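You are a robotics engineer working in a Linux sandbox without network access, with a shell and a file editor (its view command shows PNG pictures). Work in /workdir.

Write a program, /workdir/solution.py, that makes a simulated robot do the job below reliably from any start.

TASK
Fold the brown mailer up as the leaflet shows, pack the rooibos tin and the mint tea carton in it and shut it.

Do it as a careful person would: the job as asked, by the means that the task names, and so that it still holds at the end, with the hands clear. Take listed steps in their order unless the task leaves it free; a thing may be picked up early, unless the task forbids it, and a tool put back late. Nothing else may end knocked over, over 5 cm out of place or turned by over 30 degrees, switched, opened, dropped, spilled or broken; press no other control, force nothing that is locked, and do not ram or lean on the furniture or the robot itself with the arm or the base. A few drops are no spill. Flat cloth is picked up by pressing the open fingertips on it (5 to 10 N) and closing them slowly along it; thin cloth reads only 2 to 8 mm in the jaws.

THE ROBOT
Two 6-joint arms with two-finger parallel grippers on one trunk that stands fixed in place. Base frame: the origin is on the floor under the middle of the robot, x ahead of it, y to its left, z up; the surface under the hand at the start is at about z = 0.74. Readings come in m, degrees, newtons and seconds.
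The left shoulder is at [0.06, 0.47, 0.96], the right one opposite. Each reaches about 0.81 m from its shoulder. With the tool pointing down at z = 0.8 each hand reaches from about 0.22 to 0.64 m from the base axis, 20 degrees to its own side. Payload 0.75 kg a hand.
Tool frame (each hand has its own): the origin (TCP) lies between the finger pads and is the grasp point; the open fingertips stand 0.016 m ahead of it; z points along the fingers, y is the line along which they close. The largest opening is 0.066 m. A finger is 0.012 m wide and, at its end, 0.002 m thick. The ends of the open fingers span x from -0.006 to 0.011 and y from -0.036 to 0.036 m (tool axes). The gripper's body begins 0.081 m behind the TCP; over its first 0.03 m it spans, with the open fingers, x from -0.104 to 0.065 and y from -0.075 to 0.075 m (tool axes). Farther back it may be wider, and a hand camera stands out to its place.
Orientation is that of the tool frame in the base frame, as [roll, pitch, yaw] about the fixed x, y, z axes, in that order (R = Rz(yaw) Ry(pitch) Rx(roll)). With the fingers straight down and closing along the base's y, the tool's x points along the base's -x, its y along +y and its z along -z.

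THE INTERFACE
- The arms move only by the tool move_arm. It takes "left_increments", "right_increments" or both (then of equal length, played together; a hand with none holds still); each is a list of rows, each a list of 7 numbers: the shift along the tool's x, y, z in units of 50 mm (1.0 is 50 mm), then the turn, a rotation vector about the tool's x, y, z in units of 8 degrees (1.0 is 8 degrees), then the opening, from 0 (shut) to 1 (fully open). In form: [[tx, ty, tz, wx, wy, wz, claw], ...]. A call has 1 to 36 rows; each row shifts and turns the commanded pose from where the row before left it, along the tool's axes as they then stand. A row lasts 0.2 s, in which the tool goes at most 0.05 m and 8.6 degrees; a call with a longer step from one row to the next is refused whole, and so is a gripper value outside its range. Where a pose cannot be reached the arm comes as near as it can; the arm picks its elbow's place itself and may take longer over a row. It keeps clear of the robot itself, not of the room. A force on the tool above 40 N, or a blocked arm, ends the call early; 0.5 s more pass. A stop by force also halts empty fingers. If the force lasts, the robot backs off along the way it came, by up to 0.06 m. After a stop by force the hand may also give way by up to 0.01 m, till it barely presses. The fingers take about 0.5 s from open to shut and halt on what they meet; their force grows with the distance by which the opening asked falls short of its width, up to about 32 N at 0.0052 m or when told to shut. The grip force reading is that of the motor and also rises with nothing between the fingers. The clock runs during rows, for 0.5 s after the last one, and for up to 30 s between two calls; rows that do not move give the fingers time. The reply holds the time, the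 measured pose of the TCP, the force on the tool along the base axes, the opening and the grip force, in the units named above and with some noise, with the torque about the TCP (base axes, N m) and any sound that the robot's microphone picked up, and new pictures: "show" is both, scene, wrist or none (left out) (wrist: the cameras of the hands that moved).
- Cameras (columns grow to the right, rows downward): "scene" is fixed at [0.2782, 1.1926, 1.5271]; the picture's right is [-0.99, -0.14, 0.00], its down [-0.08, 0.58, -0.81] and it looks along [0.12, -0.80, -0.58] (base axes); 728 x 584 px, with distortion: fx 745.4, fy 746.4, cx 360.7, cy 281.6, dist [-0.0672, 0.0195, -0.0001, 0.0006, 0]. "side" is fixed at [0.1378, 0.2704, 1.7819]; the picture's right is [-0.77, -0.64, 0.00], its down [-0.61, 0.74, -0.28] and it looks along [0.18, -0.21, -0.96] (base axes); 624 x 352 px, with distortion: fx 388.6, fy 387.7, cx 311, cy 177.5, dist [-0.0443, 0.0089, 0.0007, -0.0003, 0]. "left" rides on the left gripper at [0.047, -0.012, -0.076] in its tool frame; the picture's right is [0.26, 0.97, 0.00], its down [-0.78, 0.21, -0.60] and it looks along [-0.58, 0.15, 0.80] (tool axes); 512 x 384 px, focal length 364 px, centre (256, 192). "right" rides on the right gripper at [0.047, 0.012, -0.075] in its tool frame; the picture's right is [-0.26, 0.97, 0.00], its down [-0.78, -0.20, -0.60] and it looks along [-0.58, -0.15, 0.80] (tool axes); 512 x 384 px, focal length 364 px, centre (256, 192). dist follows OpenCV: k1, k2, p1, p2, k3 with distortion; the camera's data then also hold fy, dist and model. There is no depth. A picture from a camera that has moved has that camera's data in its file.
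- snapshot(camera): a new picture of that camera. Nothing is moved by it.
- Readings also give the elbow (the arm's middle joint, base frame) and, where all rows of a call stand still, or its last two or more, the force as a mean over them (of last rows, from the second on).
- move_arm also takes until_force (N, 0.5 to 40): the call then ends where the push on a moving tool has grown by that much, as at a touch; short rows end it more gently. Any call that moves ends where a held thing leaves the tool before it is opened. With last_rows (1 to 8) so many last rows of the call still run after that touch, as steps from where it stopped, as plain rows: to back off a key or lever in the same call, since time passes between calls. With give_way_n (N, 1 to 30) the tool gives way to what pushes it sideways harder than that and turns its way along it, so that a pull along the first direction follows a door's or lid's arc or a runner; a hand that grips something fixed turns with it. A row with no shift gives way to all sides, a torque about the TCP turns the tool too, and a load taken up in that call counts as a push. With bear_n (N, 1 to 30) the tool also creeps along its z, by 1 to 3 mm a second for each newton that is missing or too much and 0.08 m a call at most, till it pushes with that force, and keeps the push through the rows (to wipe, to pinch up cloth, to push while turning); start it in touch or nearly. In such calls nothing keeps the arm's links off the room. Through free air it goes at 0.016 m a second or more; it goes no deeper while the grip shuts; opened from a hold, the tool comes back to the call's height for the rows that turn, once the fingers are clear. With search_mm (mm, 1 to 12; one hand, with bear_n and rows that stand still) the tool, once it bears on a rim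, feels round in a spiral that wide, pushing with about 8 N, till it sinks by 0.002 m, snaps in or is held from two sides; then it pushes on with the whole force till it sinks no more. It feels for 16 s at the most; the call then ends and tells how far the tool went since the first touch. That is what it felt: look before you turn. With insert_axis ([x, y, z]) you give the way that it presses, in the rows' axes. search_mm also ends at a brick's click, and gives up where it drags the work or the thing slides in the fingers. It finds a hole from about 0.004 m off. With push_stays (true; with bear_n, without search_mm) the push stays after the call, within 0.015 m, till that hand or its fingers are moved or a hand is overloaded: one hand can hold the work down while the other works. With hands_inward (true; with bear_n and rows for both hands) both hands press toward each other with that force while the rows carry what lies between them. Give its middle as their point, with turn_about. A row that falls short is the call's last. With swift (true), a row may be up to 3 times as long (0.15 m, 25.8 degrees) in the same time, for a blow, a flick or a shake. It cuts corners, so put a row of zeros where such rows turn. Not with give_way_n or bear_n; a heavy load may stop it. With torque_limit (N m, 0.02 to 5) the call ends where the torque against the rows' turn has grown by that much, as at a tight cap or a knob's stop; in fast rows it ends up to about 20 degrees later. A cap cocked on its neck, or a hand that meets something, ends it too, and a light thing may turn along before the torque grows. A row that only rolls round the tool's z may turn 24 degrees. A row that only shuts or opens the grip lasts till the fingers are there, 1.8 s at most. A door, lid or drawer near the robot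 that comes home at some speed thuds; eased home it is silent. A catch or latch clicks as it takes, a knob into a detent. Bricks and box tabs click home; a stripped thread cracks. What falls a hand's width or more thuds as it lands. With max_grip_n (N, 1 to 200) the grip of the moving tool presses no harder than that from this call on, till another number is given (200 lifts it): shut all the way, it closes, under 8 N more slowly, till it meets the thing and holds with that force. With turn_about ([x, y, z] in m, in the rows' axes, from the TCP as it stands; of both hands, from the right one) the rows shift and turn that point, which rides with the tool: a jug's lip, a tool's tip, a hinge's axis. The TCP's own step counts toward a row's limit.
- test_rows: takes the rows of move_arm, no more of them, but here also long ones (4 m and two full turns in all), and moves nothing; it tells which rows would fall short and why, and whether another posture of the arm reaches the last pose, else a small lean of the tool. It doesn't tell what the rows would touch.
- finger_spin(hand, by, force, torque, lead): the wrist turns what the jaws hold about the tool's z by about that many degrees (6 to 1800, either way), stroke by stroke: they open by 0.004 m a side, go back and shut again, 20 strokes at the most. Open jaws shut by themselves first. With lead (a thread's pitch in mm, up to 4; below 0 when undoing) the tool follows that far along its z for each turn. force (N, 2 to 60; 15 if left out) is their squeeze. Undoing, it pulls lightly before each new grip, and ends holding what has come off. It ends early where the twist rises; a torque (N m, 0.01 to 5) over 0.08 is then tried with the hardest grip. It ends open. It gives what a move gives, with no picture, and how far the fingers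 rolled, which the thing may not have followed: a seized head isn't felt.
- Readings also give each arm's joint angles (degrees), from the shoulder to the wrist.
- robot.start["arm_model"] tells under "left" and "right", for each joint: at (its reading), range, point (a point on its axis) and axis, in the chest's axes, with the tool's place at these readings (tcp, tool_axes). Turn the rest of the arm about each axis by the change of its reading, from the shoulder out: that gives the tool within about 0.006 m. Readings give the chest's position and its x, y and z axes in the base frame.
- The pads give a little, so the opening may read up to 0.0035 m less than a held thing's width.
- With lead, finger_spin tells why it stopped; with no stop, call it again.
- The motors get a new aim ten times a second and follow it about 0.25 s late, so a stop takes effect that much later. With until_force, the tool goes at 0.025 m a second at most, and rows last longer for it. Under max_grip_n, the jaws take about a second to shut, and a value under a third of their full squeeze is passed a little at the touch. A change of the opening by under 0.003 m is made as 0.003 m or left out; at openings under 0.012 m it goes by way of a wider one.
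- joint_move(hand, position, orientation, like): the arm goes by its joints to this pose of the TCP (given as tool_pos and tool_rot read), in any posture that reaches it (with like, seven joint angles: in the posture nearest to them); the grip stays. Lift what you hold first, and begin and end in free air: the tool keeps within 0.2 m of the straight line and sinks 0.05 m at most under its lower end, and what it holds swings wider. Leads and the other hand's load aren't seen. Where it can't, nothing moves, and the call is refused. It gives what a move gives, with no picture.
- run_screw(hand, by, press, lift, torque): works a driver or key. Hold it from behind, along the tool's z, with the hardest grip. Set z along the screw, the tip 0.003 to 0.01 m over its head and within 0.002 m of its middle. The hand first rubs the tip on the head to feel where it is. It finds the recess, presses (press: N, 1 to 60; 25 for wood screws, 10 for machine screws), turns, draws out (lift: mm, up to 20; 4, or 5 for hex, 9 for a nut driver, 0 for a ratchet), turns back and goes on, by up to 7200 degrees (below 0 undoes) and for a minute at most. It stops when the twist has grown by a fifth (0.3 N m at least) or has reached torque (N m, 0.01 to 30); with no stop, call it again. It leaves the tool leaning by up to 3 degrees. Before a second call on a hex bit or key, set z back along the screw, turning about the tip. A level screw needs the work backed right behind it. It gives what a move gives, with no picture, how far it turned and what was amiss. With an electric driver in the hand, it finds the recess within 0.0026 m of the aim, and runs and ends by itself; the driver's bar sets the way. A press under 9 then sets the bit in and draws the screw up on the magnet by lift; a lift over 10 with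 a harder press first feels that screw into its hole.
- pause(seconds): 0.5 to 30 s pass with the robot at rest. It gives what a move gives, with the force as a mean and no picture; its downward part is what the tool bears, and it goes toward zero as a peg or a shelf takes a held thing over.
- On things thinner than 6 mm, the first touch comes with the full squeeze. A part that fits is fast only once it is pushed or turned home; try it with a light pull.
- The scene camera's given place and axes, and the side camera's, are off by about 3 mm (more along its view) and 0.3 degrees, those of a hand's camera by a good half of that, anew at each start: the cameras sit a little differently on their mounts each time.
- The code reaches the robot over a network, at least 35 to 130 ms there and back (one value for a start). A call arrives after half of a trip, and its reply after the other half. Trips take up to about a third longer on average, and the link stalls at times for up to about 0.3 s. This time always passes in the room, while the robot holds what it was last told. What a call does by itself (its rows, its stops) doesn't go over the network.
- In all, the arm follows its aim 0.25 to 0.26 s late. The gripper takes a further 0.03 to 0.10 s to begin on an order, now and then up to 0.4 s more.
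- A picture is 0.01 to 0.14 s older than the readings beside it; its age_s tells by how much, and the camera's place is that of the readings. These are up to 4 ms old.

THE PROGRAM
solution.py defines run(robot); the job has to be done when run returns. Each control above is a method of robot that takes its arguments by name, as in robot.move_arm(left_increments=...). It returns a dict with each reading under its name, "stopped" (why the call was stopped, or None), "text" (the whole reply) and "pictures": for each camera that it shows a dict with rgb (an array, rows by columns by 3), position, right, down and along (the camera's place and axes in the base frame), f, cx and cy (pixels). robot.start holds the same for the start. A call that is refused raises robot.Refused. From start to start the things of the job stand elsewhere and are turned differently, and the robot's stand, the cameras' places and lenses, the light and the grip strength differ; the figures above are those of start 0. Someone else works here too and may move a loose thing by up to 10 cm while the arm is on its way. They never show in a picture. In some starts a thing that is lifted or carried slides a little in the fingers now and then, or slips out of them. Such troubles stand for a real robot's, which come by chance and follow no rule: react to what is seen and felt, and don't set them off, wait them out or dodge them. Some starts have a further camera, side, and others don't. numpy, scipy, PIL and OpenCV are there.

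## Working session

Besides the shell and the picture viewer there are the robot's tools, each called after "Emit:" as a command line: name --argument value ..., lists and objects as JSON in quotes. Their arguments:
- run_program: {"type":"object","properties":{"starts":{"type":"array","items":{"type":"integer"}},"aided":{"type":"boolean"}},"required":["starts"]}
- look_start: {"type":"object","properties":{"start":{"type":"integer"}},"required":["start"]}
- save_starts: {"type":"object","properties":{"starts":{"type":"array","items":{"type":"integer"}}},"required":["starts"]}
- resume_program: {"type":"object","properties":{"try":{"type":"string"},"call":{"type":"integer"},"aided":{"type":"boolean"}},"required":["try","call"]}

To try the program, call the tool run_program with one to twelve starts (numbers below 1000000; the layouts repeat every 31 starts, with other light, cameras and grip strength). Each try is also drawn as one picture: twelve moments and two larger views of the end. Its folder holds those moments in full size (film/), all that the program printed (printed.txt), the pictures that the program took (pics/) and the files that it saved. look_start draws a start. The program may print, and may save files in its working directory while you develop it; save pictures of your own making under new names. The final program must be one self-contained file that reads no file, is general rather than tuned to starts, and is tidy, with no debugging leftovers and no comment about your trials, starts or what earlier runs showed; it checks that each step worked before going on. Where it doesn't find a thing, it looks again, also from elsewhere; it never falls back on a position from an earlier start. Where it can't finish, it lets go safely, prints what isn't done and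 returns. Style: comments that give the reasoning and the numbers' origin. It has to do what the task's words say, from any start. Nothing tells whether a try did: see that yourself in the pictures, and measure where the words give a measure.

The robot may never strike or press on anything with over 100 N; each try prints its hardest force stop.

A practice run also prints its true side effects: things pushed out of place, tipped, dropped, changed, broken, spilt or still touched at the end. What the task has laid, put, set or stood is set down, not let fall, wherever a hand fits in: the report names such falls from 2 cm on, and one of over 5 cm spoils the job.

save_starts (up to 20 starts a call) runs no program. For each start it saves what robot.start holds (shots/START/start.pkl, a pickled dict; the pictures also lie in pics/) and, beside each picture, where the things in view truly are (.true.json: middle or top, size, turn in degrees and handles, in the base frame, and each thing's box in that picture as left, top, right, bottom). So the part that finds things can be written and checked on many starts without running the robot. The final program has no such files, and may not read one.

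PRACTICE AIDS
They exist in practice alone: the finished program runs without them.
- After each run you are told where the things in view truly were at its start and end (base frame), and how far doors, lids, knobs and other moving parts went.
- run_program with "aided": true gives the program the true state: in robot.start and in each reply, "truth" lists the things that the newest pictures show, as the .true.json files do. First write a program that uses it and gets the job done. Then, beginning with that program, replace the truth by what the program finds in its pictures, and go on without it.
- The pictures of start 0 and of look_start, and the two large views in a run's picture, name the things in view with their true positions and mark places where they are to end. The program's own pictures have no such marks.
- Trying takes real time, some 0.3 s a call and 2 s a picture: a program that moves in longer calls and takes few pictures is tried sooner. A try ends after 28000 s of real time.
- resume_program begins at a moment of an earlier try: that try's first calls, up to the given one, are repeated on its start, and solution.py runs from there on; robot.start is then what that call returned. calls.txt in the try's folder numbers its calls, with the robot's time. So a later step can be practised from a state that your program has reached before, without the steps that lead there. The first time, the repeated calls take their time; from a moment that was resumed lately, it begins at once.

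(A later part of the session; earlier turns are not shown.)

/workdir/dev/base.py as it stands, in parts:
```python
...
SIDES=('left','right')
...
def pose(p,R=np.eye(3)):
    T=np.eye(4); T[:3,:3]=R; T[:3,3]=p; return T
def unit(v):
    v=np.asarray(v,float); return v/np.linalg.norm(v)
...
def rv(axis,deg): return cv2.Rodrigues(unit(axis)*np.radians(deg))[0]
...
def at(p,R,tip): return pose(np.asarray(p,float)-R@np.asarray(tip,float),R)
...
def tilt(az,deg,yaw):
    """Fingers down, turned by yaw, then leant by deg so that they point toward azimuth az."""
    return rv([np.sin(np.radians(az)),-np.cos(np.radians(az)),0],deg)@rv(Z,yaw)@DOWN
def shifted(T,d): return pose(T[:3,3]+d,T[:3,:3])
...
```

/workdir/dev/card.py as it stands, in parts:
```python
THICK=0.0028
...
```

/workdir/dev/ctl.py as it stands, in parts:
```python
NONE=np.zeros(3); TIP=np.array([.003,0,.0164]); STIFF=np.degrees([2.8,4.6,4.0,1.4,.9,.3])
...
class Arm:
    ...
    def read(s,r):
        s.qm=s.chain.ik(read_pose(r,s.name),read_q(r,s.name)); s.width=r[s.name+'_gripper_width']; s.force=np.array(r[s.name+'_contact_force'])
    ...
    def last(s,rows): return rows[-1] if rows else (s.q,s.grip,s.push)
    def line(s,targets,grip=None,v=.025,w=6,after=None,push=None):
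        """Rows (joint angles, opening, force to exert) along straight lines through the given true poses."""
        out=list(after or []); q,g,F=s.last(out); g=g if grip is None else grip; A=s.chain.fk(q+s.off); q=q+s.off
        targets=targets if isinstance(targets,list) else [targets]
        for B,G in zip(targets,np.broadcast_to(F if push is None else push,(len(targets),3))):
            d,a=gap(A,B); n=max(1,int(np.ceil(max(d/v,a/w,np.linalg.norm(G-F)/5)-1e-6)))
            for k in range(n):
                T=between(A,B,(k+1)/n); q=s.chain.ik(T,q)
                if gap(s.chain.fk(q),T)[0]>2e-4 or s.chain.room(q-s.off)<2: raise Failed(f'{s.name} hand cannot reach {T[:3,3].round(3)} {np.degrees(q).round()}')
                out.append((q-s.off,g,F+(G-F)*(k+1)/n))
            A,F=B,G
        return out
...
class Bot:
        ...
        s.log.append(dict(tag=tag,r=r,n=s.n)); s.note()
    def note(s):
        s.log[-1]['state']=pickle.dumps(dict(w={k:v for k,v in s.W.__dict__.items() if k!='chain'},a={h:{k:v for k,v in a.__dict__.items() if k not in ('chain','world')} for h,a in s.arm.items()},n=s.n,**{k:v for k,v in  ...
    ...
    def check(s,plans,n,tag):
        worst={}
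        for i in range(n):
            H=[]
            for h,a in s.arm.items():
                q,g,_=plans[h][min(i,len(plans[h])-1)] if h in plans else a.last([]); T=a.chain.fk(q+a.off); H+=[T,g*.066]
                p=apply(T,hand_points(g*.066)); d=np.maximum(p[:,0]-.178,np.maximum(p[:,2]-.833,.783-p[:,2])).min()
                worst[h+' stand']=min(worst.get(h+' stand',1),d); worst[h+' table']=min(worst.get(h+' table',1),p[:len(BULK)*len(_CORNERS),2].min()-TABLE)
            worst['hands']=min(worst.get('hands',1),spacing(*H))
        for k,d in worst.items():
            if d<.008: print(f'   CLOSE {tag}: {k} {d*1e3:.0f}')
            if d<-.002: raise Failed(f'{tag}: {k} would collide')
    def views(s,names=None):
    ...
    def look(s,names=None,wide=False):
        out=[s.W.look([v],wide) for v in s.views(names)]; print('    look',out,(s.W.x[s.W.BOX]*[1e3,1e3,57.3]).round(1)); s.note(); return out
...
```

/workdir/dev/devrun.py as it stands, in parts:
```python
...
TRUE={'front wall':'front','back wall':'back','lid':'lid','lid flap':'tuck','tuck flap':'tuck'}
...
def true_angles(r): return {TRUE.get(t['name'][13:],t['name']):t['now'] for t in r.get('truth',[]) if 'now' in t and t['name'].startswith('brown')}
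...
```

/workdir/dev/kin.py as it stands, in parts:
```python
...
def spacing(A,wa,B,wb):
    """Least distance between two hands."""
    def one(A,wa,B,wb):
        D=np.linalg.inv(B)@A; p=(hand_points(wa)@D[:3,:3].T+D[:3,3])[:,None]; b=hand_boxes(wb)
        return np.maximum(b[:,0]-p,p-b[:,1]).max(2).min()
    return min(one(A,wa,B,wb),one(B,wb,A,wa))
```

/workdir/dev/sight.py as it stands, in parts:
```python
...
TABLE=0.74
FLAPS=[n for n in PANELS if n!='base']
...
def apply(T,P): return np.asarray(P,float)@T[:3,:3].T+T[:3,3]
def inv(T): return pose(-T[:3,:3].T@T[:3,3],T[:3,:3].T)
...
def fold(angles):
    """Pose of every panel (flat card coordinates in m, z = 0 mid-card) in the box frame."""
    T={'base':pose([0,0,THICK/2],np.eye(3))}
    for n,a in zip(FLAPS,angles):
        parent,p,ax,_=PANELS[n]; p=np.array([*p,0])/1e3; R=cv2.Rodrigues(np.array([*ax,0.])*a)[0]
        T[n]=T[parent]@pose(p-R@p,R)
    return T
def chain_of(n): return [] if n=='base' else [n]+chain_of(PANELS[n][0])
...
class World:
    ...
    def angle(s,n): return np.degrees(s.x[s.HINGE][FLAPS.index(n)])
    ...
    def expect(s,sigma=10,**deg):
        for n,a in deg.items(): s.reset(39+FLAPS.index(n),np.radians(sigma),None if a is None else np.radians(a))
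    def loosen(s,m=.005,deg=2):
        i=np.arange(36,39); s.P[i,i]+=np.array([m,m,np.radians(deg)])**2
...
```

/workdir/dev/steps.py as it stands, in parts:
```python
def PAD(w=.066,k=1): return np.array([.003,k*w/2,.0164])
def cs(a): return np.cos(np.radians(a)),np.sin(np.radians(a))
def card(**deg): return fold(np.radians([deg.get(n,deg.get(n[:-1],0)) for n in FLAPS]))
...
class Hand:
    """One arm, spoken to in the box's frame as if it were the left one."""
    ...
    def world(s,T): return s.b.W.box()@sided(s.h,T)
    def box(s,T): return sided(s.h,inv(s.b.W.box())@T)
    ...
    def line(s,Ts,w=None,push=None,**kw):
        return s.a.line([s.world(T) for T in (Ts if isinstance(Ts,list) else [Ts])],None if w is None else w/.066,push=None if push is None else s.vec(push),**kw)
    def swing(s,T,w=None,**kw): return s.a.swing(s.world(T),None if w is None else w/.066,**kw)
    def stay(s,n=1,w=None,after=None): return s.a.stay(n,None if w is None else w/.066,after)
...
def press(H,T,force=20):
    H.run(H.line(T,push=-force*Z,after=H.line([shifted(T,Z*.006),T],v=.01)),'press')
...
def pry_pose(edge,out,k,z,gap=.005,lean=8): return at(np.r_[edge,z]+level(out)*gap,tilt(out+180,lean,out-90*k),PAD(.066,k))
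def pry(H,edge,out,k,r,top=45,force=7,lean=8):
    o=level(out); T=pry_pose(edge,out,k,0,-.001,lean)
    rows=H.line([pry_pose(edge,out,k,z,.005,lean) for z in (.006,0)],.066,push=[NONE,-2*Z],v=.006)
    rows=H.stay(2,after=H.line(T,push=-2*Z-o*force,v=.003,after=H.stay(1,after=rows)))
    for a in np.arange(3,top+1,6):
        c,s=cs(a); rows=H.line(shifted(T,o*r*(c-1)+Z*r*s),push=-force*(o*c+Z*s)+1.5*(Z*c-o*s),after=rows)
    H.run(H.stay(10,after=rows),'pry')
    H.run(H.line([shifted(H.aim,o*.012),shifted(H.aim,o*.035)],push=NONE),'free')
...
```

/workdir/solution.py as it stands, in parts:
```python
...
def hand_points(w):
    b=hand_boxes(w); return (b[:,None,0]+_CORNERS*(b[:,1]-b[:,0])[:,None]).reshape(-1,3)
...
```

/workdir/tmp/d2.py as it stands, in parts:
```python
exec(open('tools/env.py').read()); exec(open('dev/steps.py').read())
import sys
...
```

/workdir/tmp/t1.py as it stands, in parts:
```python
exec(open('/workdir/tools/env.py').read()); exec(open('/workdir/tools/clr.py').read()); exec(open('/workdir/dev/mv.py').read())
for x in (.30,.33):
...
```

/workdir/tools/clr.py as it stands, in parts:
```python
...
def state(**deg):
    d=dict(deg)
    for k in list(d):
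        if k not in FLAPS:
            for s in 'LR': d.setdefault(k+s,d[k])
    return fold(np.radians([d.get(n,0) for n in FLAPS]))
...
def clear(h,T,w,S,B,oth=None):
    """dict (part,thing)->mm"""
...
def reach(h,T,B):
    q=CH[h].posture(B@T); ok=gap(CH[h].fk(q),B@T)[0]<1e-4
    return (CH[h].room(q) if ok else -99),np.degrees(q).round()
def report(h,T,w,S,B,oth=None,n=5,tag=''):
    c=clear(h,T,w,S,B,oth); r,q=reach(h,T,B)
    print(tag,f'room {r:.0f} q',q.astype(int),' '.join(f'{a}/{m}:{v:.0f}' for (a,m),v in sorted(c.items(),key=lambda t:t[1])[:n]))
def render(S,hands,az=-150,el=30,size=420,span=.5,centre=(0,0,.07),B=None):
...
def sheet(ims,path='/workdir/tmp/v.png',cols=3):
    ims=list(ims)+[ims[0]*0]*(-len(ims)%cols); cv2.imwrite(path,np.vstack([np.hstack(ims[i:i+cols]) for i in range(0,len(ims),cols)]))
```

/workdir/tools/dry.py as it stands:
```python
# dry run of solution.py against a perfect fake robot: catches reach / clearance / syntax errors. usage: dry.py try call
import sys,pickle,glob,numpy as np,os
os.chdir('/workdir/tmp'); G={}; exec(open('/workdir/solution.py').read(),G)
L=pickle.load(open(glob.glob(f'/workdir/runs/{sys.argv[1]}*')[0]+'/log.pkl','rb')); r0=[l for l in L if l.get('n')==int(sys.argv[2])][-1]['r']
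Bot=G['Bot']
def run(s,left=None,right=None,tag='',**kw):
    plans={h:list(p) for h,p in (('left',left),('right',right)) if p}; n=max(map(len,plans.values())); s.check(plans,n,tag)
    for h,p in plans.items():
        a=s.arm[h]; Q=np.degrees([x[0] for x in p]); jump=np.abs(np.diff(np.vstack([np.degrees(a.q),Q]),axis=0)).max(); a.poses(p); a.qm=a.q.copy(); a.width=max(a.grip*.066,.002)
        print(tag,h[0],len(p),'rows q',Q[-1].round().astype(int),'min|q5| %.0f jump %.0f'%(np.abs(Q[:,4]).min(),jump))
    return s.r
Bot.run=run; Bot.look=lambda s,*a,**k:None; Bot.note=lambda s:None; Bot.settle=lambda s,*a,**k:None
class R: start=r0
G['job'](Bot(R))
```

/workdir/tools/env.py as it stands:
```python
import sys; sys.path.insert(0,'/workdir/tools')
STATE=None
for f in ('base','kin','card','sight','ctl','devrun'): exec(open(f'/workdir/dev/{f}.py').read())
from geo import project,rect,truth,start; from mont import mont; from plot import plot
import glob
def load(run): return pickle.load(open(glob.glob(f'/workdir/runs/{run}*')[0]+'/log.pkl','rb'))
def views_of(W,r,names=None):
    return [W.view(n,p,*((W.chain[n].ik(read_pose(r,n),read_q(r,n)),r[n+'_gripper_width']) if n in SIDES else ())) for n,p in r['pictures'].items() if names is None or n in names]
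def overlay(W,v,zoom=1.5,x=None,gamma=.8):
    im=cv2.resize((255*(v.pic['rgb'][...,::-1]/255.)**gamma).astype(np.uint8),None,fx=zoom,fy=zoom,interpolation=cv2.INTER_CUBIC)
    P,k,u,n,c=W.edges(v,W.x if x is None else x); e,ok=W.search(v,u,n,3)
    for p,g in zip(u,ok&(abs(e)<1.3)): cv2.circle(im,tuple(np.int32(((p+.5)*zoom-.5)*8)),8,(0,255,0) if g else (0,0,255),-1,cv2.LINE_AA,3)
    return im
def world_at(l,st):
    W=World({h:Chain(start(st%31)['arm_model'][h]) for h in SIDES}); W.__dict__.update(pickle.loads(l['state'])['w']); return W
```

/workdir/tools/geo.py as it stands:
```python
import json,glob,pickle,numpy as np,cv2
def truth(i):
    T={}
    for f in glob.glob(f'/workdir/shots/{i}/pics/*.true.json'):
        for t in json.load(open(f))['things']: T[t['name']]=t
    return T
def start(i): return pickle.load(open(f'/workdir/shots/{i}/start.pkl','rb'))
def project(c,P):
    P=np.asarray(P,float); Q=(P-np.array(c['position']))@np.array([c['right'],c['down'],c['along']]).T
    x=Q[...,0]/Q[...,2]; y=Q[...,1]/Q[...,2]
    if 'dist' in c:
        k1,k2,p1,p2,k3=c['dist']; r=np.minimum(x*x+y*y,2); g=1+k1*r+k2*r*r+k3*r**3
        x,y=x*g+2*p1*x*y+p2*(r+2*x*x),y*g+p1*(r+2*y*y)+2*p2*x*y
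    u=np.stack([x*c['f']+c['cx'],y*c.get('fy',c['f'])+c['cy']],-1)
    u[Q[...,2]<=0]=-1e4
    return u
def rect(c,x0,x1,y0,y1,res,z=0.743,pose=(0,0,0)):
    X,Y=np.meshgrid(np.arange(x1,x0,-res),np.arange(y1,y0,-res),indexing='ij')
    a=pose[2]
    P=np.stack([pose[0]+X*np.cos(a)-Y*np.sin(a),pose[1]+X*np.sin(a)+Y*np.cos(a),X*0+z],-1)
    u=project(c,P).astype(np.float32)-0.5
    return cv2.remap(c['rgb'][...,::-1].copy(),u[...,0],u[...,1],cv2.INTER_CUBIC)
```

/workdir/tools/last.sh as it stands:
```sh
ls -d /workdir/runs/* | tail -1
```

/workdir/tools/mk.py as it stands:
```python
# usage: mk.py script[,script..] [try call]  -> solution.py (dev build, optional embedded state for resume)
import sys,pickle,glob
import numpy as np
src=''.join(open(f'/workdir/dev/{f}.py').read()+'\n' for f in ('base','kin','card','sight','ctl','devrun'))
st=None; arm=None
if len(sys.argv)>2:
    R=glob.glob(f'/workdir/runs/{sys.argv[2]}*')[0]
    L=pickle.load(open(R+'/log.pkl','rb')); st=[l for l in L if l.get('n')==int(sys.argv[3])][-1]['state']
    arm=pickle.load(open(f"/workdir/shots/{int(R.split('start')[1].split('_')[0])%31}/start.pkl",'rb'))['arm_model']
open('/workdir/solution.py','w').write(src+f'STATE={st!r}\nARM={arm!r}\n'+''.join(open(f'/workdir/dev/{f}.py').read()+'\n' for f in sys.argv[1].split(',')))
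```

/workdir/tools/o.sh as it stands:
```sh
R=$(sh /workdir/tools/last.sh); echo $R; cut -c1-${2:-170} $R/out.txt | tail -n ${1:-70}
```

View /workdir/tmp/v.png

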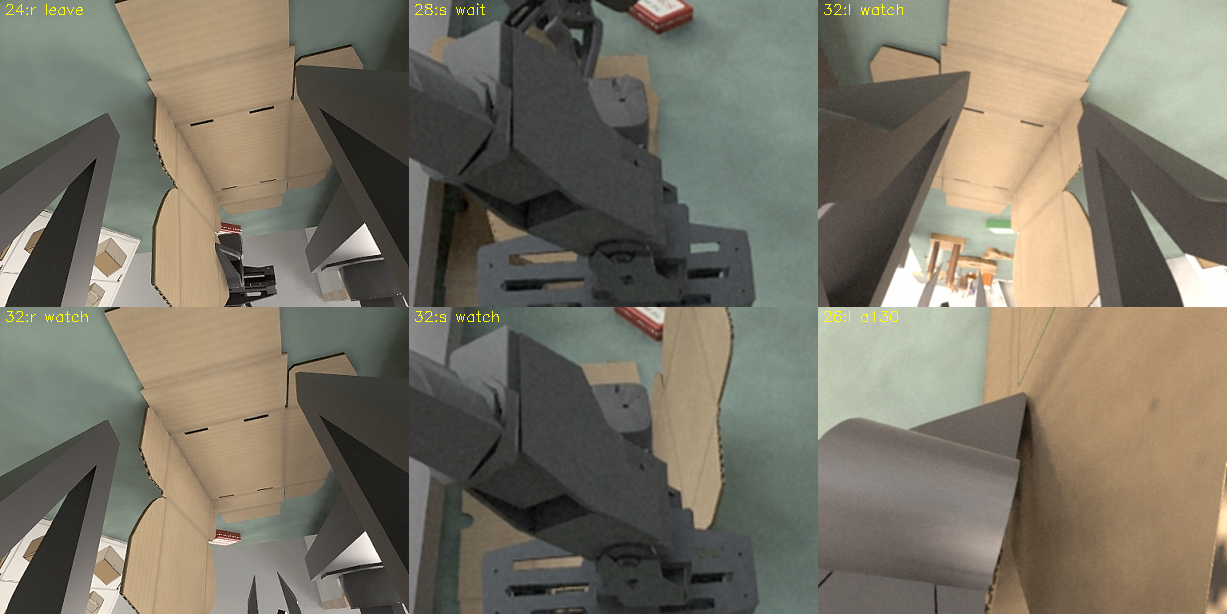

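```bash
cd /workdir; cat > tmp/d1.py <<'E'
exec(open('tools/env.py').read()); exec(open('tools/clr.py').read()); exec(open('dev/steps.py').read())
B=pose([.40,0,.74])
hold=at([-.005,-.04,.003],rv(X,0)@tilt(0,0,180),TIP); ims=[]
def rep(h,T,w,S,oth,tag):
    c=clear(h,T,w,S,B,oth); r,q=reach(h,T,B)
    print(tag,f'room {r:.0f}',q.astype(int),' '.join(f'{a}/{m}:{v:.0f}' for (a,m),v in sorted(c.items(),key=lambda t:t[1]) if v<20))
for k in (1,):
  for a in (0,55):
    c,s=cs(a); T=shifted(pry_pose((-.119,.07),180,k,0,0),np.array([.0625*(1-c),0,.0625*s])); rep('left',T,.066,state(back=84,front=a),(hold,.066),f'pry{a}')
  for a,lean,w in ((30,22,.066),(60,22,.066),(90,30,.05),(115,35,.03),(150,40,0)):
    T=at(apply(card(front=a)['front'],[-.0565-.048,.07,-.0014]),tilt(0,lean,90*k),PAD(w,k)); S=state(back=84,front=a)
    rep('left',T,w,S,(hold,.066) if a<120 else None,f'push{a}')
    if a in (60,115): ims.append(render(S,[(T,w),(hold,.066)],az=120,B=B))
rep('right',hold,.066,state(back=88,front=115),None,'hold')
sheet(ims,cols=2)
E
python3 tmp/d1.py
```

```text
pry0 room 18 [ 61  38  94 -10  45 157] f+/front:-1 f+/table:-0 f-/base:6 f-/front:7 rail/other:9 f-/table:9 f-/other:12 f+/fearL:18
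pry55 room 22 [ 58  34  89  -8  53 153] f+/front:-1 f-/other:12 rail/other:13 cam/other:14 f+/fearL:15
push30 room -1 [ 64  34  98 -30  42 176] f+/front:-5 rail/other:9 f-/other:12 f+/fearL:12
push60 room 4 [ 62  33  95 -28  45 171] f+/front:-1 f+/fearL:12 f-/other:12 rail/other:15 cam/other:17
push90 room -3 [  64   33   97  -40   44 -178] f+/front:0 f-/other:12 rail/other:17 f+/fearL:17 cam/other:20
push115 room 6 [  64   35   98  -50   43 -169] f+/front:0 rail/other:11 cam/other:12 f-/other:12 f-/front:16 f-/fearL:18 f+/fearL:19 f+/other:20
push150 room 18 [  65   39   98  -62   41 -157] f+/front:0 f-/front:0 f+/fearL:19 f-/fearL:19
hold room 17 [  52   53   64    0   63 -128] f+/front:-0 f-/front:-0 f+/base:0 f-/base:0 f+/fearR:1 f+/table:3 f-/table:3 cam/lid:3 cam/wingR:16
```

```bash
cd /workdir; cat >> dev/steps.py <<'E'
WATCH=pose([0,.25,.12],tilt(-90,25,-90))
def watch(b,L,R,sigma=None,**deg):
    b.run(left=L.stay(2,after=L.swing(WATCH,.066)),right=R.stay(2,after=R.swing(WATCH,.066)),tag='watch',show='both'); see(b,**deg)
def see(b,loose=.006,**deg):
    b.W.loosen(loose,loose*400); b.W.expect(8,**deg); b.look(SIDES)
    print('    est',' '.join(f'{n}={b.W.angle(n):.0f}' for n in FLAPS if abs(b.W.angle(n))>1.5))
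def drag(H,T,to,force=12):
    """Press the card with both open fingertips at T and slide it until the box lies at the pose to."""
    b=H.b; press(H,T,force); A=H.world(T); D=to@inv(b.W.box()); E=D@A; way=unit(E[:3,3]-A[:3,3])
    b.run(**{H.h:H.a.line(E,push=force*(.4*way-Z),v=.012,w=3)},tag='drag')
    b.W.x[b.W.BOX]=*to[:2,3],np.arctan2(to[1,0],to[0,0])
E
cat > dev/e19.py <<'E'
def job(b):
    L,R=Hand(b,'left'),Hand(b,'right'); see(b,back=85,wingL=3,lid=0)
    hold=at([.022,.04,.003],tilt(0,14,180),TIP); mid=at([0,0,.003],tilt(0,10,180),TIP)
    R.run(R.line(shifted(mid,Z*.03),after=R.swing(shifted(mid,np.array([-.02,.18,.08])))),'over')
    drag(R,mid,pose([.40,0,TABLE]))
    edge=(-.119,.07)
    b.run(left=L.swing(pry_pose(edge,180,1,.05)),right=R.line([R.aim,shifted(hold,Z*.04-X*.01)],push=NONE),tag='over',show='both'); see(b)
    press(R,hold,25)
    pry(L,edge,180,1,.0625,55,9)
    def P(a,r=.048,off=0):
        w=np.interp(a,[60,90,125],[.066,.05,.02]); return at(apply(card(front=a)['front'],[-.0565-r,.07,-THICK/2-off]),tilt(-25,np.interp(a,[60,90,150],[25,30,40]),65),PAD(w)),w
    def F(a): c,s=cs(a); N=.42*np.radians(max(.45*a,15))/.048; return N*np.array([s,0,c])+np.interp(a,[70,125,150],[0,.7,.5])*N*np.array([c,0,-s])
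    L.run(L.line([P(12,.07)[0],P(12,.05)[0],P(28)[0]],v=.012),'under')
    for A in ((36,44,52,60),(68,76,84,92),(100,108,116,124),0,(130,136,142,148,152)):
        if not A: R.run(R.line([R.aim,shifted(R.aim,Z*.07),shifted(R.aim,np.array([0,.2,.09]))],push=NONE),'leave'); continue
        rows=None
        for a in A: rows=L.line(*P(a),push=F(a),after=rows)
        L.run(rows,f'a{a}')
    L.run(L.stay(25),'wait'); rows=None
    for a in (140,128,116,104,92,80,65): rows=L.line(P(a)[0],push=F(a)*max(0,a-90)/62,after=rows)
    L.run(rows,'back'); L.run(L.line(shifted(L.aim,np.array([0,.02,.08]))),'up')
    watch(b,L,R,front=88,back=84)
E
python3 tools/mk.py steps,e19 027 32; python3 tools/dry.py 027 32 2>&1 | tail -28
```

```text
    est back=85 wingL=3
over r 24 rows q [  65   43   78   -9   56 -107] min|q5| 39 jump 7
   CLOSE press: right stand -2
Traceback (most recent call last):
  File "/workdir/tools/dry.py", line 14, in <module>
    G['job'](Bot(R))
    ~~~~~~~~^^^^^^^^
  File "<string>", line 531, in job
  File "<string>", line 523, in drag
  File "<string>", line 500, in press
  File "<string>", line 498, in run
  File "/workdir/tools/dry.py", line 7, in run
    plans={h:list(p) for h,p in (('left',left),('right',right)) if p}; n=max(map(len,plans.values())); s.check(plans,n,tag)
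                                                                                                       ~~~~~~~^^^^^^^^^^^^^
  File "<string>", line 436, in check
Failed: press: right stand would collide
```

```bash
cd /workdir; sed -i 's/mid=at(\[0,0,.003\],tilt(0,10,180),TIP)/mid=at([-.022,0,.003],tilt(0,0,-90),TIP)/; s/after=R.swing(shifted(mid,np.array(\[-.02,.18,.08\])))/after=R.line(shifted(mid,np.array([0,.12,.08])),v=.04)/; s/right=R.line(\[R.aim,shifted(hold,Z\*.04-X\*.01)\],push=NONE)/right=R.line([R.aim,shifted(mid,np.array([-.06,.08,.08])),shifted(hold,np.array([-.05,.04,.08])),shifted(hold,Z*.04-X*.01)],push=NONE,w=7.5)/' dev/e19.py; sed -i "s/    b.run(left=L.swing(pry_pose(edge,180,1,.05)),right=\(.*\),tag='over',show='both'); see(b)/    R.run(\1,'over'); L.run(L.line(pry_pose(edge,180,1,.05),after=L.swing(shifted(pry_pose(edge,180,1,.08),Y*.12))),'over'); see(b)/" dev/e19.py; python3 tools/mk.py steps,e19 027 32; python3 tools/dry.py 027 32 2>&1 | tail -28
```

```text
    est back=85 wingL=3
over r 11 rows q [ 64  44  74   2  62 -25] min|q5| 38 jump 15
press r 7 rows q [ 64  47  74   2  58 -25] min|q5| 58 jump 1
drag r 9 rows q [ 55  59  51   2  70 -32] min|q5| 59 jump 4
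   CLOSE over: right stand -25
Traceback (most recent call last):
  File "/workdir/tools/dry.py", line 14, in <module>
    G['job'](Bot(R))
    ~~~~~~~~^^^^^^^^
  File "<string>", line 533, in job
  File "<string>", line 498, in run
  File "/workdir/tools/dry.py", line 7, in run
    plans={h:list(p) for h,p in (('left',left),('right',right)) if p}; n=max(map(len,plans.values())); s.check(plans,n,tag)
                                                                                                       ~~~~~~~^^^^^^^^^^^^^
  File "<string>", line 436, in check
Failed: over: right stand would collide
```

```bash
cd /workdir; sed -n 3,9p dev/e19.py
```

```text
    hold=at([.022,.04,.003],tilt(0,14,180),TIP); mid=at([-.022,0,.003],tilt(0,0,-90),TIP)
    R.run(R.line(shifted(mid,Z*.03),after=R.line(shifted(mid,np.array([0,.12,.08])),v=.04)),'over')
    drag(R,mid,pose([.40,0,TABLE]))
    edge=(-.119,.07)
    R.run(R.line([R.aim,shifted(mid,np.array([-.06,.08,.08])),shifted(hold,np.array([-.05,.04,.08])),shifted(hold,Z*.04-X*.01)],push=NONE,w=7.5),'over'); L.run(L.line(pry_pose(edge,180,1,.05),after=L.swing(shifted(pry_pose(edge,180,1,.08),Y*.12))),'over'); see(b)
    press(R,hold,25)
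    pry(L,edge,180,1,.0625,55,9)
```

```bash
cd /workdir; grep -n "^def drag" -A6 solution.py | head -3; sed -i "s/            if d<-.002: raise Failed(f'{tag}: {k} would collide')/            if d<-.002: raise Failed(f'{tag}: {k} would collide {s.W.x[36:39]}')/" dev/ctl.py; python3 tools/mk.py steps,e19 027 32; python3 tools/dry.py 027 32 2>&1 | tail -1; python3 - <<'E'
exec(open('/workdir/tools/env.py').read())
T=at([.4+.022,-.04,.743],tilt(0,14,180),TIP); p=apply(T,hand_points(.066)); print(p.min(0),p.max(0))
print(tilt(0,14,180))
E
```

```text
521:def drag(H,T,to,force=12):
522-    """Press the card with both open fingertips at T and slide it until the box lies at the pose to."""
523-    b=H.b; press(H,T,force); A=H.world(T); D=to@inv(b.W.box()); E=D@A; way=unit(E[:3,3]-A[:3,3])
Failed: over: right stand would collide [0.4 0.  0. ]
[ 0.2702 -0.117   0.7402] [0.4588 0.037  0.9728]
[[ 0.9703 -0.      0.2419]
 [-0.     -1.      0.    ]
 [ 0.2419 -0.     -0.9703]]
```

```bash
cd /workdir; sed -i "s/            worst\['hands'\]=min/            if DEBUG: print(i,H[0][:3,3],H[2][:3,3],worst)\n&/" dev/ctl.py; echo 'DEBUG=False' >> dev/base.py; python3 tools/mk.py steps,e19 027 32; sed -i 's/^DEBUG=False/DEBUG=True/' solution.py; python3 tools/dry.py 027 32 2>&1 | grep -A40 '^drag r' | cut -c1-60 | head -12; sed -i '/if DEBUG/d' dev/ctl.py; sed -i '/^DEBUG/d' dev/base.py
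```

```text
drag r 9 rows q [ 55  59  51   2  70 -32] min|q5| 59 jump 4
0 [0.2975 0.2431 0.86  ] [0.378  0.003  0.7594] {'left stand
1 [0.2975 0.2431 0.86  ] [0.378  0.003  0.7594] {'left stand
2 [0.2975 0.2431 0.86  ] [0.378  0.003  0.7594] {'left stand
3 [0.2975 0.2431 0.86  ] [ 0.368  -0.0103  0.7727] {'left st
4 [0.2975 0.2431 0.86  ] [ 0.358  -0.0237  0.7861] {'left st
5 [0.2975 0.2431 0.86  ] [ 0.348  -0.037   0.7994] {'left st
6 [0.2975 0.2431 0.86  ] [ 0.338  -0.0503  0.8127] {'left st
7 [0.2975 0.2431 0.86  ] [ 0.328  -0.0637  0.8261] {'left st
8 [0.2975 0.2431 0.86  ] [ 0.318  -0.077   0.8394] {'left st
9 [0.2975 0.2431 0.86  ] [ 0.3209 -0.0772  0.8393] {'left st
10 [0.2975 0.2431 0.86  ] [ 0.3239 -0.0774  0.8392] {'left s
```

```bash
cd /workdir; sed -i 's/v=.025,w=6,after=None,push=None/v=.025,turn=6,after=None,push=None/; s/max(d\/v,a\/w,np/max(d\/v,a\/turn,np/' dev/ctl.py; sed -i 's/,w=7.5)/,turn=7.5)/' dev/e19.py; sed -i 's/v=.012,w=3)/v=.012,turn=3)/' dev/steps.py; python3 tools/mk.py steps,e19 027 32; python3 tools/dry.py 027 32 2>&1 | tail -22
```

```text
drag r 9 rows q [ 55  59  51   2  70 -32] min|q5| 59 jump 4
over r 25 rows q [  55   45   72  -12   56 -115] min|q5| 53 jump 8
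over l 34 rows q [ 61  32  94  -8  51 155] min|q5| 36 jump 9
    est back=85 wingL=3
press r 10 rows q [  54   50   70  -12   52 -115] min|q5| 52 jump 1
pry l 33 rows q [ 58  34  90  -8  52 151] min|q5| 44 jump 1
free l 3 rows q [ 61  31  95  -8  50 156] min|q5| 50 jump 3
   CLOSE under: left stand 7
   CLOSE under: hands -1
under l 10 rows q [ 63  31 105 -33  29 154] min|q5| 27 jump 7
   CLOSE a60: hands -9
Traceback (most recent call last):
  File "/workdir/tools/dry.py", line 14, in <module>
    G['job'](Bot(R))
    ~~~~~~~~^^^^^^^^
  File "<string>", line 544, in job
  File "<string>", line 498, in run
  File "/workdir/tools/dry.py", line 7, in run
    plans={h:list(p) for h,p in (('left',left),('right',right)) if p}; n=max(map(len,plans.values())); s.check(plans,n,tag)
                                                                                                       ~~~~~~~^^^^^^^^^^^^^
  File "<string>", line 436, in check
Failed: a60: hands would collide [0.4 0.  0. ]
```

```bash
cd /workdir; cat > tmp/d1.py <<'E'
exec(open('tools/env.py').read()); exec(open('tools/clr.py').read()); exec(open('dev/steps.py').read())
B=pose([.40,0,.74])
hold=at([.022,-.04,.003],tilt(0,14,180),TIP)
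for az,lean,yaw,y in ((-25,25,65,.07),(-45,28,80,.075),(-55,30,85,.08),(-40,25,75,.08),(-60,35,80,.075)):
  print(az,lean,yaw,y)
  for a,w,dl in ((20,.066,0),(60,.05,0),(90,.035,5),(124,.01,8),(152,0,10)):
    T=at(apply(card(front=a)['front'],[-.0565-.048,y,-.0014]),tilt(az,lean+dl,yaw),PAD(w)); S=state(back=84,front=max(a,30))
    c=clear('left',T,w,S,B); r,q=reach('left',T,B)
    print('  ',a,f'room {r:.0f}',q.astype(int),'sp %.0f'%(1e3*spacing(T,w,hold,.066)),' '.join(f'{a}/{m}:{v:.0f}' for (a,m),v in sorted(c.items(),key=lambda t:t[1]) if v<12))
E
python3 tmp/d1.py
```

```text
-25 25 65 0.07
   20 room 18 [ 64  32 105 -35  28 157] sp 2 f+/front:-8 f+/fearL:6
   60 room 24 [ 62  29 104 -30  30 151] sp -2 f+/front:-5 f+/fearL:7
   90 room 15 [ 61  28 106 -41  26 160] sp 5 f+/front:-2 f+/fearL:10
   124 room 5 [ 59  31 107 -53  23 170] sp 12 f-/front:-6 f+/front:-2
   152 room -3 [  58   34  107  -66   20 -178] sp 10 f+/front:-1 f-/front:0
-45 28 80 0.075
   20 room 7 [ 59  28 114 -31  12 168] sp 21 f+/front:-4 f+/fearL:-1
   60 room 19 [ 57  26 112 -21  16 156] sp 22 f+/front:-2 f+/fearL:1
   90 room 7 [ 55  25 114 -35  10 168] sp 25 f+/front:0 f+/fearL:6
   124 room 17 [  53   28  114  -70    5 -158] sp 27 f-/front:-7 f+/front:-2 f-/fearL:5 f+/fearL:9
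   152 room -99 [  52   32  114 -131    6  -99] sp 18 f+/front:-2 f-/front:-2 f+/fearL:9 f-/fearL:10
-55 30 85 0.08
   20 room 34 [ 55  28 117  -1   5 141] sp 25 f+/front:-3 f+/fearL:-2
   60 room 41 [ 54  25 115   4  10 134] sp 30 f+/front:-2 f+/fearL:-2
   90 room 45 [ 51  25 117  33   4 104] sp 33 f+/front:0 f+/fearL:4
   124 room 42 [ 49  28 117 127   4   9] sp 34 f-/front:-5 f+/front:-2 f-/fearL:-1 f+/fearL:5
   152 room -99 [ 48  32 116 150   9 -15] sp 28 f-/front:-3 f+/front:-2 f-/fearL:4 f+/fearL:5
-40 25 75 0.08
   20 room 17 [ 59  29 111 -27  18 158] sp 18 f+/front:-5 f+/fearL:-4
   60 room 25 [ 58  26 110 -20  21 150] sp 18 f+/front:-4 f+/fearL:-2
   90 room 16 [ 56  26 112 -31  16 159] sp 22 f+/front:-1 f+/fearL:4
   124 room 2 [ 54  28 112 -47  11 173] sp 25 f-/front:-8 f+/front:-2 f-/fearL:4 f+/fearL:6
   152 room 17 [  53   32  112  -77    8 -158] sp 14 f+/front:-2 f-/front:-2 f+/fearL:6 f-/fearL:7
-60 35 80 0.075
   20 room 42 [ 54  28 120 125   4  10] sp 27 f+/front:-3 f+/fearL:-2
   60 room 45 [ 52  25 118  63   5  71] sp 25 f+/front:-2 f+/fearL:-2
   90 room 45 [ 50  25 119 123   8   9] sp 27 f+/front:0 f+/fearL:4
   124 room 35 [ 48  29 119 140  13  -9] sp 30 f-/front:-7 f+/front:-2 f-/fearL:1 f+/fearL:7
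   152 room 29 [ 46  33 118 146  18 -18] sp 35 f-/front:-3 f+/front:-3 f-/fearL:6 f+/fearL:6
```

```bash
cd /workdir; python3 - <<'E'
s=open('/workdir/dev/e19.py').read()
a=s.index("    def P(a"); b=s.index("    def F(a)")
s=s[:a]+"    def P(a,r=.048): return at(apply(card(front=a)['front'],[-.0565-r,.07,-THICK/2]),tilt(-8,40,-8),[-.0017,0,.0164]),.012\n"+s[b:]
s=s.replace("L.run(L.line([P(12,.07)[0],P(12,.05)[0],P(28)[0]],v=.012),'under')","L.run(L.line([P(12,.075)[0],P(14,.052)[0],P(28)[0]],v=.012,after=L.swing(shifted(P(12,.075)[0],np.array([0,.03,.06])),.012,after=L.line(shifted(L.aim,np.array([0,.03,.03]))))),'under')")
s=s.replace("pose([.40,0,TABLE])","pose([.43,0,TABLE])")
open('/workdir/dev/e19.py','w').write(s)
E
python3 tools/mk.py steps,e19 027 32; python3 tools/dry.py 027 32 2>&1 | tail -22
```

```text
    est back=85 wingL=3
over r 11 rows q [ 64  44  74   2  62 -25] min|q5| 38 jump 15
press r 7 rows q [ 64  47  74   2  58 -25] min|q5| 58 jump 1
drag r 11 rows q [ 53  65  40   2  76 -34] min|q5| 59 jump 5
over r 25 rows q [  52   49   65  -11   59 -119] min|q5| 55 jump 11
over l 34 rows q [ 57  34  90  -8  53 151] min|q5| 36 jump 8
    est back=85 wingL=3
press r 10 rows q [  51   54   62  -11   56 -119] min|q5| 56 jump 1
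pry l 33 rows q [ 55  37  85  -7  54 148] min|q5| 46 jump 1
free l 3 rows q [ 58  34  91  -8  52 152] min|q5| 52 jump 4
   CLOSE under: left stand -4
Traceback (most recent call last):
  File "/workdir/tools/dry.py", line 14, in <module>
    G['job'](Bot(R))
    ~~~~~~~~^^^^^^^^
  File "<string>", line 538, in job
  File "<string>", line 498, in run
  File "/workdir/tools/dry.py", line 7, in run
    plans={h:list(p) for h,p in (('left',left),('right',right)) if p}; n=max(map(len,plans.values())); s.check(plans,n,tag)
                                                                                                       ~~~~~~~^^^^^^^^^^^^^
  File "<string>", line 436, in check
Failed: under: left stand would collide [0.43 0.   0.  ]
```

```bash
cd /workdir; sed -i 's/tilt(-8,40,-8),\[-.0017/tilt(0,np.interp(a,[30,90],[35,42]),0),[-.0017/; s/P(12,.075)/P(12,.066)/g' dev/e19.py; python3 tools/mk.py steps,e19 027 32; python3 tools/dry.py 027 32 2>&1 | tail -15
```

```text
free l 3 rows q [ 58  34  91  -8  52 152] min|q5| 52 jump 4
under l 28 rows q [ 70  37 102 -53  42 110] min|q5| 42 jump 4
a60 l 4 rows q [ 69  35 102 -57  44 111] min|q5| 42 jump 1
a92 l 4 rows q [ 67  36 100 -61  44 112] min|q5| 44 jump 1
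   CLOSE a124: hands 5
a124 l 4 rows q [ 64  39  97 -62  43 110] min|q5| 43 jump 1
   CLOSE leave: hands 5
leave r 17 rows q [  34   21  104   -9   43 -136] min|q5| 43 jump 7
a152 l 5 rows q [ 62  42  95 -64  41 110] min|q5| 41 jump 1
wait l 25 rows q [ 62  42  95 -64  41 110] min|q5| 41 jump 0
back l 7 rows q [ 68  35 101 -57  44 111] min|q5| 42 jump 2
up l 4 rows q [ 67  23 105 -50  49 100] min|q5| 45 jump 3
watch l 22 rows q [ 20  19 108  33  48 -92] min|q5| 48 jump 11
watch r 18 rows q [ 19  19 108  34  49 -89] min|q5| 44 jump 3
    est front=88 back=84 wingL=3
```

Emit:
resume_program --try "027_start18" --call 32 --aided true

```text
start 18: the program ran to its end; ended at 99 s after 0 calls; force stops 0; side effects: none; picture: runs/028_start18/film.png
truly, at the start (base frame, m): brown mailer middle [0.304, -0.007, 0.741], turned -88.0 degrees; rooibos tin middle [0.378, 0.31, 0.749], turned -57.0 degrees; brown mailer inside top [0.308, -0.006, 0.743], turned -88.0 degrees; mint tea carton middle [0.396, -0.294, 0.749], turned 32.0 degrees; brown mailer right back ear middle [0.396, -0.123, 0.741], turned to 0.0 degrees (shut 90.0, open 0.0); brown mailer right wall top middle [0.311, -0.171, 0.741], turned to 0.0 degrees (shut 90.0, open 0.0); brown mailer right inner wall middle [0.312, -0.206, 0.741], turned to 0.0 degrees (shut 90.0, open 0.0); brown mailer right outer wall middle [0.31, -0.137, 0.741], turned to -0.0 degrees (shut 90.0, open 0.0); brown mailer right lid wing middle [0.483, -0.11, 0.741], turned to 0.0 degrees (shut 90.0, open 0.0); brown mailer right front ear middle [0.223, -0.13, 0.741], turned to -0.0 degrees (shut 90.0, open 0.0); brown mailer left inner wall middle [0.296, 0.192, 0.741], turned to 0.0 degrees (shut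 90.0, open 0.0); brown mailer back wall middle [0.392, -0.003, 0.741], turned to -0.0 degrees (shut 90.0, open 0.0); brown mailer left wall top middle [0.298, 0.158, 0.741], turned to 0.0 degrees (shut 90.0, open 0.0); brown mailer left back ear middle [0.386, 0.117, 0.741], turned to 0.0 degrees (shut 90.0, open 0.0); brown mailer left outer wall middle [0.299, 0.123, 0.741], turned to -0.0 degrees (shut 90.0, open 0.0); brown mailer lid middle [0.479, 0.0, 0.741], turned to -0.0 degrees (shut 90.0, open 0.0)
truly, at the end (base frame, m): brown mailer middle [0.308, -0.006, 0.741], turned -89.0 degrees; rooibos tin middle [0.378, 0.31, 0.749], turned -57.0 degrees; brown mailer inside top [0.312, -0.006, 0.743], turned -89.0 degrees; mint tea carton middle [0.396, -0.294, 0.749], turned 32.0 degrees; brown mailer left inner wall middle [0.303, 0.193, 0.742], turned to 0.0 degrees (shut 90.0, open 0.0); brown mailer right inner wall middle [0.313, -0.205, 0.742], turned to -0.0 degrees (shut 90.0, open 0.0); brown mailer left wall top middle [0.304, 0.159, 0.742], turned to 0.2 degrees (shut 90.0, open 0.0); brown mailer right wall top middle [0.312, -0.171, 0.742], turned to -0.0 degrees (shut 90.0, open 0.0); brown mailer right lid wing middle [0.386, -0.114, 0.858], turned to 0.2 degrees (shut 90.0, open 0.0); brown mailer left lid wing middle [0.379, 0.106, 0.859], turned to 3.2 degrees (shut 90.0, open 0.0); brown mailer right outer wall middle [0.311, -0.136, 0.742], turned to 0.1 degrees (shut 90.0, open 0.0); brown mailer left outer wall middle [0.305, 0.124, 0.742], turned to 0.2 degrees (shut 90.0, open 0.0); brown mailer right back ear middle [0.373, -0.124, 0.771], turned to -1.3 degrees (shut 90.0, open 0.0); brown mailer left back ear middle [0.367, 0.115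, 0.771], turned to -0.9 degrees (shut 90.0, open 0.0); brown mailer left front ear middle [0.219, 0.112, 0.742], turned to 1.2 degrees (shut 90.0, open 0.0); brown mailer right front ear middle [0.225, -0.128, 0.742], turned to 0.0 degrees (shut 90.0, open 0.0)
truly, parts that move: brown mailer right back ear turns from 90 (shut) to 0 (open) degrees: 0 at the start, -1.3 to 0.1 on the way, -1.3 at the end; brown mailer right wall top turns from 90 (shut) to 0 (open) degrees: 0 at the start, 0 to 0 on the way, -0 at the end; brown mailer right inner wall turns from 90 (shut) to 0 (open) degrees: 0 at the start, 0 to 0 on the way, -0 at the end; brown mailer right outer wall turns from 90 (shut) to 0 (open) degrees: -0 at the start, -0 to 0.1 on the way, 0.1 at the end; brown mailer right lid wing turns from 90 (shut) to 0 (open) degrees: 0 at the start, 0 to 0.2 on the way, 0.2 at the end; brown mailer right front ear turns from 90 (shut) to 0 (open) degrees: -0 at the start, -0 to -0 on the way, 0 at the end; brown mailer left inner wall turns from 90 (shut) to 0 (open) degrees: 0 at the start, 0 to 0 on the way, 0 at the end; brown mailer back wall turns from 90 (shut) to 0 (open) degrees: -0 at the start, -0 to 141.9 on the way, 83.5 at the end
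```

```bash
cd /workdir; sh tools/o.sh
```

```text
/workdir/runs/028_start18
    look [(364, 434), (219, 361)] [308.1  -8.3   1.2]
EXC IndexError('list index out of range') ['job:528', 'see:519', 'look:440', 'note:407']
```

```bash
cd /workdir; sed -i 's/    def note(s):/    def note(s):\n        if not s.log: return/' dev/ctl.py; cat > tmp/d3.py <<'E'
exec(open('tools/env.py').read())
L={l['n']:l for l in load('027')}; l=L[32]; W=world_at(l,18); W.loosen(.006,2.4); W.expect(8,back=85,wingL=3,lid=0); V=views_of(W,l['r'],SIDES)
for v in V: print(W.look([v]),W.x[36:39]*[1e3,1e3,57.3],{n:round(W.angle(n),1) for n in FLAPS if abs(W.angle(n))>1},W.seen)
cv2.imwrite('tmp/v.png',np.hstack([overlay(W,v,1.3) for v in V]))
print({k:v for k,v in true_angles(l['r']).items()})
E
python3 tmp/d3.py
```

```text
(370, 434) [307.9056  -9.7468   1.3034] {'back': np.float64(80.1), 'lid': np.float64(2.5), 'wingL': np.float64(2.9)} {'base': (np.int64(54), np.int64(66)), 'front': (np.int64(6), np.int64(6)), 'back': (np.int64(42), np.int64(53)), 'lid': (np.int64(0), np.int64(2)), 'tuck': (np.int64(0), np.int64(0)), 'fearL': (np.int64(34), np.int64(34)), 'bearL': (np.int64(20), np.int64(34)), 'wingL': (np.int64(16), np.int64(27)), 'outerL': (np.int64(18), np.int64(20)), 'topL': (np.int64(2), np.int64(2)), 'innerL': (np.int64(55), np.int64(55)), 'fearR': (np.int64(24), np.int64(25)), 'bearR': (np.int64(30), np.int64(34)), 'wingR': (np.int64(24), np.int64(30)), 'outerR': (np.int64(22), np.int64(22)), 'topR': (np.int64(2), np.int64(2)), 'innerR': (np.int64(21), np.int64(22))}
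(218, 360) [308.0843  -8.2897   1.2513] {'back': np.float64(79.8), 'lid': np.float64(2.8), 'wingL': np.float64(2.8)} {'base': (np.int64(41), np.int64(62)), 'front': (np.int64(0), np.int64(1)), 'back': (np.int64(4), np.int64(53)), 'lid': (np.int64(2), np.int64(2)), 'tuck': (np.int64(0), np.int64(0)), 'fearL': (np.int64(20), np.int64(20)), 'bearL': (np.int64(5), np.int64(19)), 'wingL': (np.int64(12), np.int64(13)), 'outerL': (np.int64(6), np.int64(12)), 'topL': (np.int64(1), np.int64(2)), 'innerL': (np.int64(9), np.int64(24)), 'fearR': (np.int64(10), np.int64(13)), 'bearR': (np.int64(21), np.int64(34)), 'wingR': (np.int64(15), np.int64(29)), 'outerR': (np.int64(17), np.int64(19)), 'topR': (np.int64(2), np.int64(2)), 'innerR': (np.int64(53), np.int64(55))}
{'innerL': 0.0, 'innerR': -0.0, 'topL': 0.2, 'topR': -0.0, 'wingR': 0.2, 'wingL': 3.2, 'outerR': 0.1, 'outerL': 0.2, 'bearR': -1.3, 'bearL': -0.9, 'fearL': 1.2, 'fearR': 0.0}
```

View /workdir/tmp/v.png

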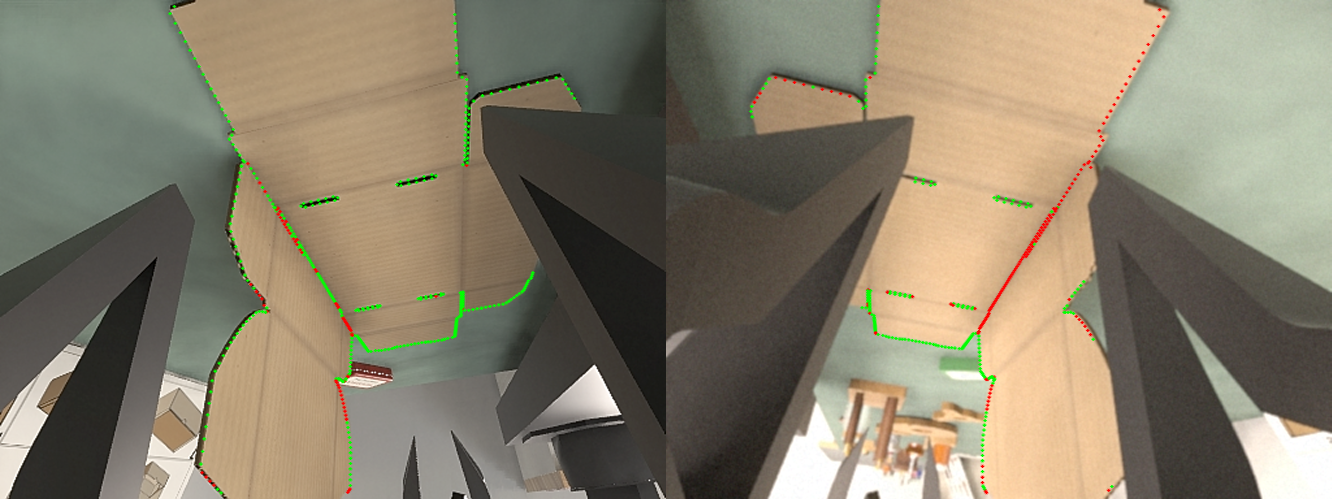

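```bash
cd /workdir; cat > tmp/d4.py <<'E'
exec(open('tools/env.py').read())
L=load('027'); t=L[5]['r']['truth']; print([x for x in t if x['name'] in('brown mailer','brown mailer lid','brown mailer inside')])
D={}
for run in ('015','016','017','019','020','021','025','026','027'):
  for l in load(run):
    r=l['r']
    if not r.get('truth') or not r['pictures']: continue
    t={x['name']:x for x in r['truth']}
    if 'brown mailer' not in t or t['brown mailer']['tilt']: continue
    m=t['brown mailer']; B=pose([*m['centre'][:2],.74],rv(Z,m['yaw']+90)); A=true_angles(r)
    for x in r['truth']:
        n=TRUE.get(x['name'][13:])
        if n and all(k in A for k in chain_of(n)): D.setdefault(n,[]).append((A,apply(inv(B),x['centre'])))
for n in ('back','lid','tuck','bearR','bearL','wingL','innerL','innerR'):
    S=D[n]; flat=np.array([c for A,c in S if max(abs(A[k]) for k in chain_of(n))<1]).mean(0); c0=flat*[1,1,0]
    print(n,'flat',(flat*1e3).round(1))
    for A,c in [s for s in S if max(abs(s[0][k]) for k in chain_of(n))>40][::max(1,len(S)//40)][:7]:
        M=fold(np.radians([A.get(f,0) for f in FLAPS]))[n]; print('    ',[A[k] for k in chain_of(n)],((apply(inv(M),c)-c0)*1e3).round(1))
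E
python3 tmp/d4.py | cut -c1-900
```

```text
[{'name': 'brown mailer', 'centre': [0.306, -0.003, 0.741], 'size': [0.196, 0.113, 0.003], 'yaw': -93.0, 'tilt': 0, 'foot_top_z': [0.74, 0.743]}, {'name': 'brown mailer inside', 'top': [0.31, -0.003, 0.743], 'size': [0.152, 0.086], 'yaw': -93.0}, {'name': 'brown mailer lid', 'centre': [0.28, -0.001, 0.826], 'moves': 'turns', 'axis': [-0.04, -1.0, 0.0], 'pivot': [0.316, -0.003, 0.785], 'now': -4.2, 'shut_open': [90.0, 0.0]}]
back flat [88.2  0.2  1.3]
     [40.6] [-0.3  1.2  0.2]
     [57.0] [-0.4 -0.5  0.6]
     [84.3] [-0.  -0.2  0.6]
     [108.5] [ 0.3 -0.  -0.7]
     [141.9] [-0.4 -0.5 -0.3]
lid flat [174.8   0.3   1.5]
     [-1.8, 40.6] [-0.6  1.   0.4]
     [4.5, 57.0] [ 0.1 -0.3  0.2]
     [2.5, 85.0] [-0.4 -0.4  0.4]
     [1.1, 86.3] [-0.5 -0.4  0. ]
     [2.7, 108.5] [-0.8  0.4 -0.2]
     [7.3, 140.2] [-0.6 -0.3  0.1]
     [-0.3, 83.5] [ 0.1 -0.1  0.2]
tuck flat [257.1   1.    1.5]
     [0.1, 4.6, 41.2] [-0.3 -0.5  0.8]
     [0.1, 4.5, 57.0] [-0.4 -0.7  0.3]
     [0.1, 3.1, 76.6] [-0.2 -0.6  0.6]
     [0.1, 2.5, 85.0] [ 0.3 -1.2 -0. ]
     [0.1, 0.5, 84.3] [-0.2 -1.3  0.2]
     [0.1, 1.1, 86.3] [ 0.2 -1.1  0.8]
     [0.1, 1.0, 86.4] [ 0.2 -1.1  0.7]
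bearR flat [  87.2 -119.6    2. ]
     [44.6, 0.0] [-0.1 -0.6 -0.2]
     [45.1, -0.0] [-0.   0.1  0.3]
     [149.7, -0.0] [ 0.3 -0.6  0.2]
     [166.8, -0.0] [0.4 0.1 0. ]
     [94.5, -0.0] [-0.3 -0.1  1. ]
     [70.6, 2.0] [-0.4 -1.6 -0.6]
     [96.4, 1.1] [-0.9 -0.5 -0. ]
bearL flat [ 86.6 120.1   2. ]
     [0.1, 40.6] [-1.1  0.7  1. ]
     [0.1, 57.0] [-0.1 -0.4  0.8]
     [0.1, 84.3] [-0.3 -0.1  0.3]
     [0.1, 108.5] [-0.3  0.  -1.2]
     [-12.2, 141.9] [ 0.2 -0.6  0.2]
wingL flat [174.7 110.8   1.9]
     [51.0, 0.0, -0.0] [-0.1 -0.6  0.9]
     [25.3, 4.5, 57.0] [ 0.2 -0.2  0.6]
     [15.6, 2.5, 85.0] [ 0.4 -0.9  0.4]
     [5.1, 1.1, 86.3] [ 0.4 -0.6  1.1]
     [4.0, 2.7, 108.5] [-0.4 -0.1 -0.9]
     [-13.7, 7.3, 140.2] [ 0.2 -0.9  0.1]
     [3.2, -0.3, 83.5] [ 0.1 -0.6 -0.2]
innerL flat [ -0.4 199.2   2. ]
innerR flat [   0.6 -199.1    2. ]
```

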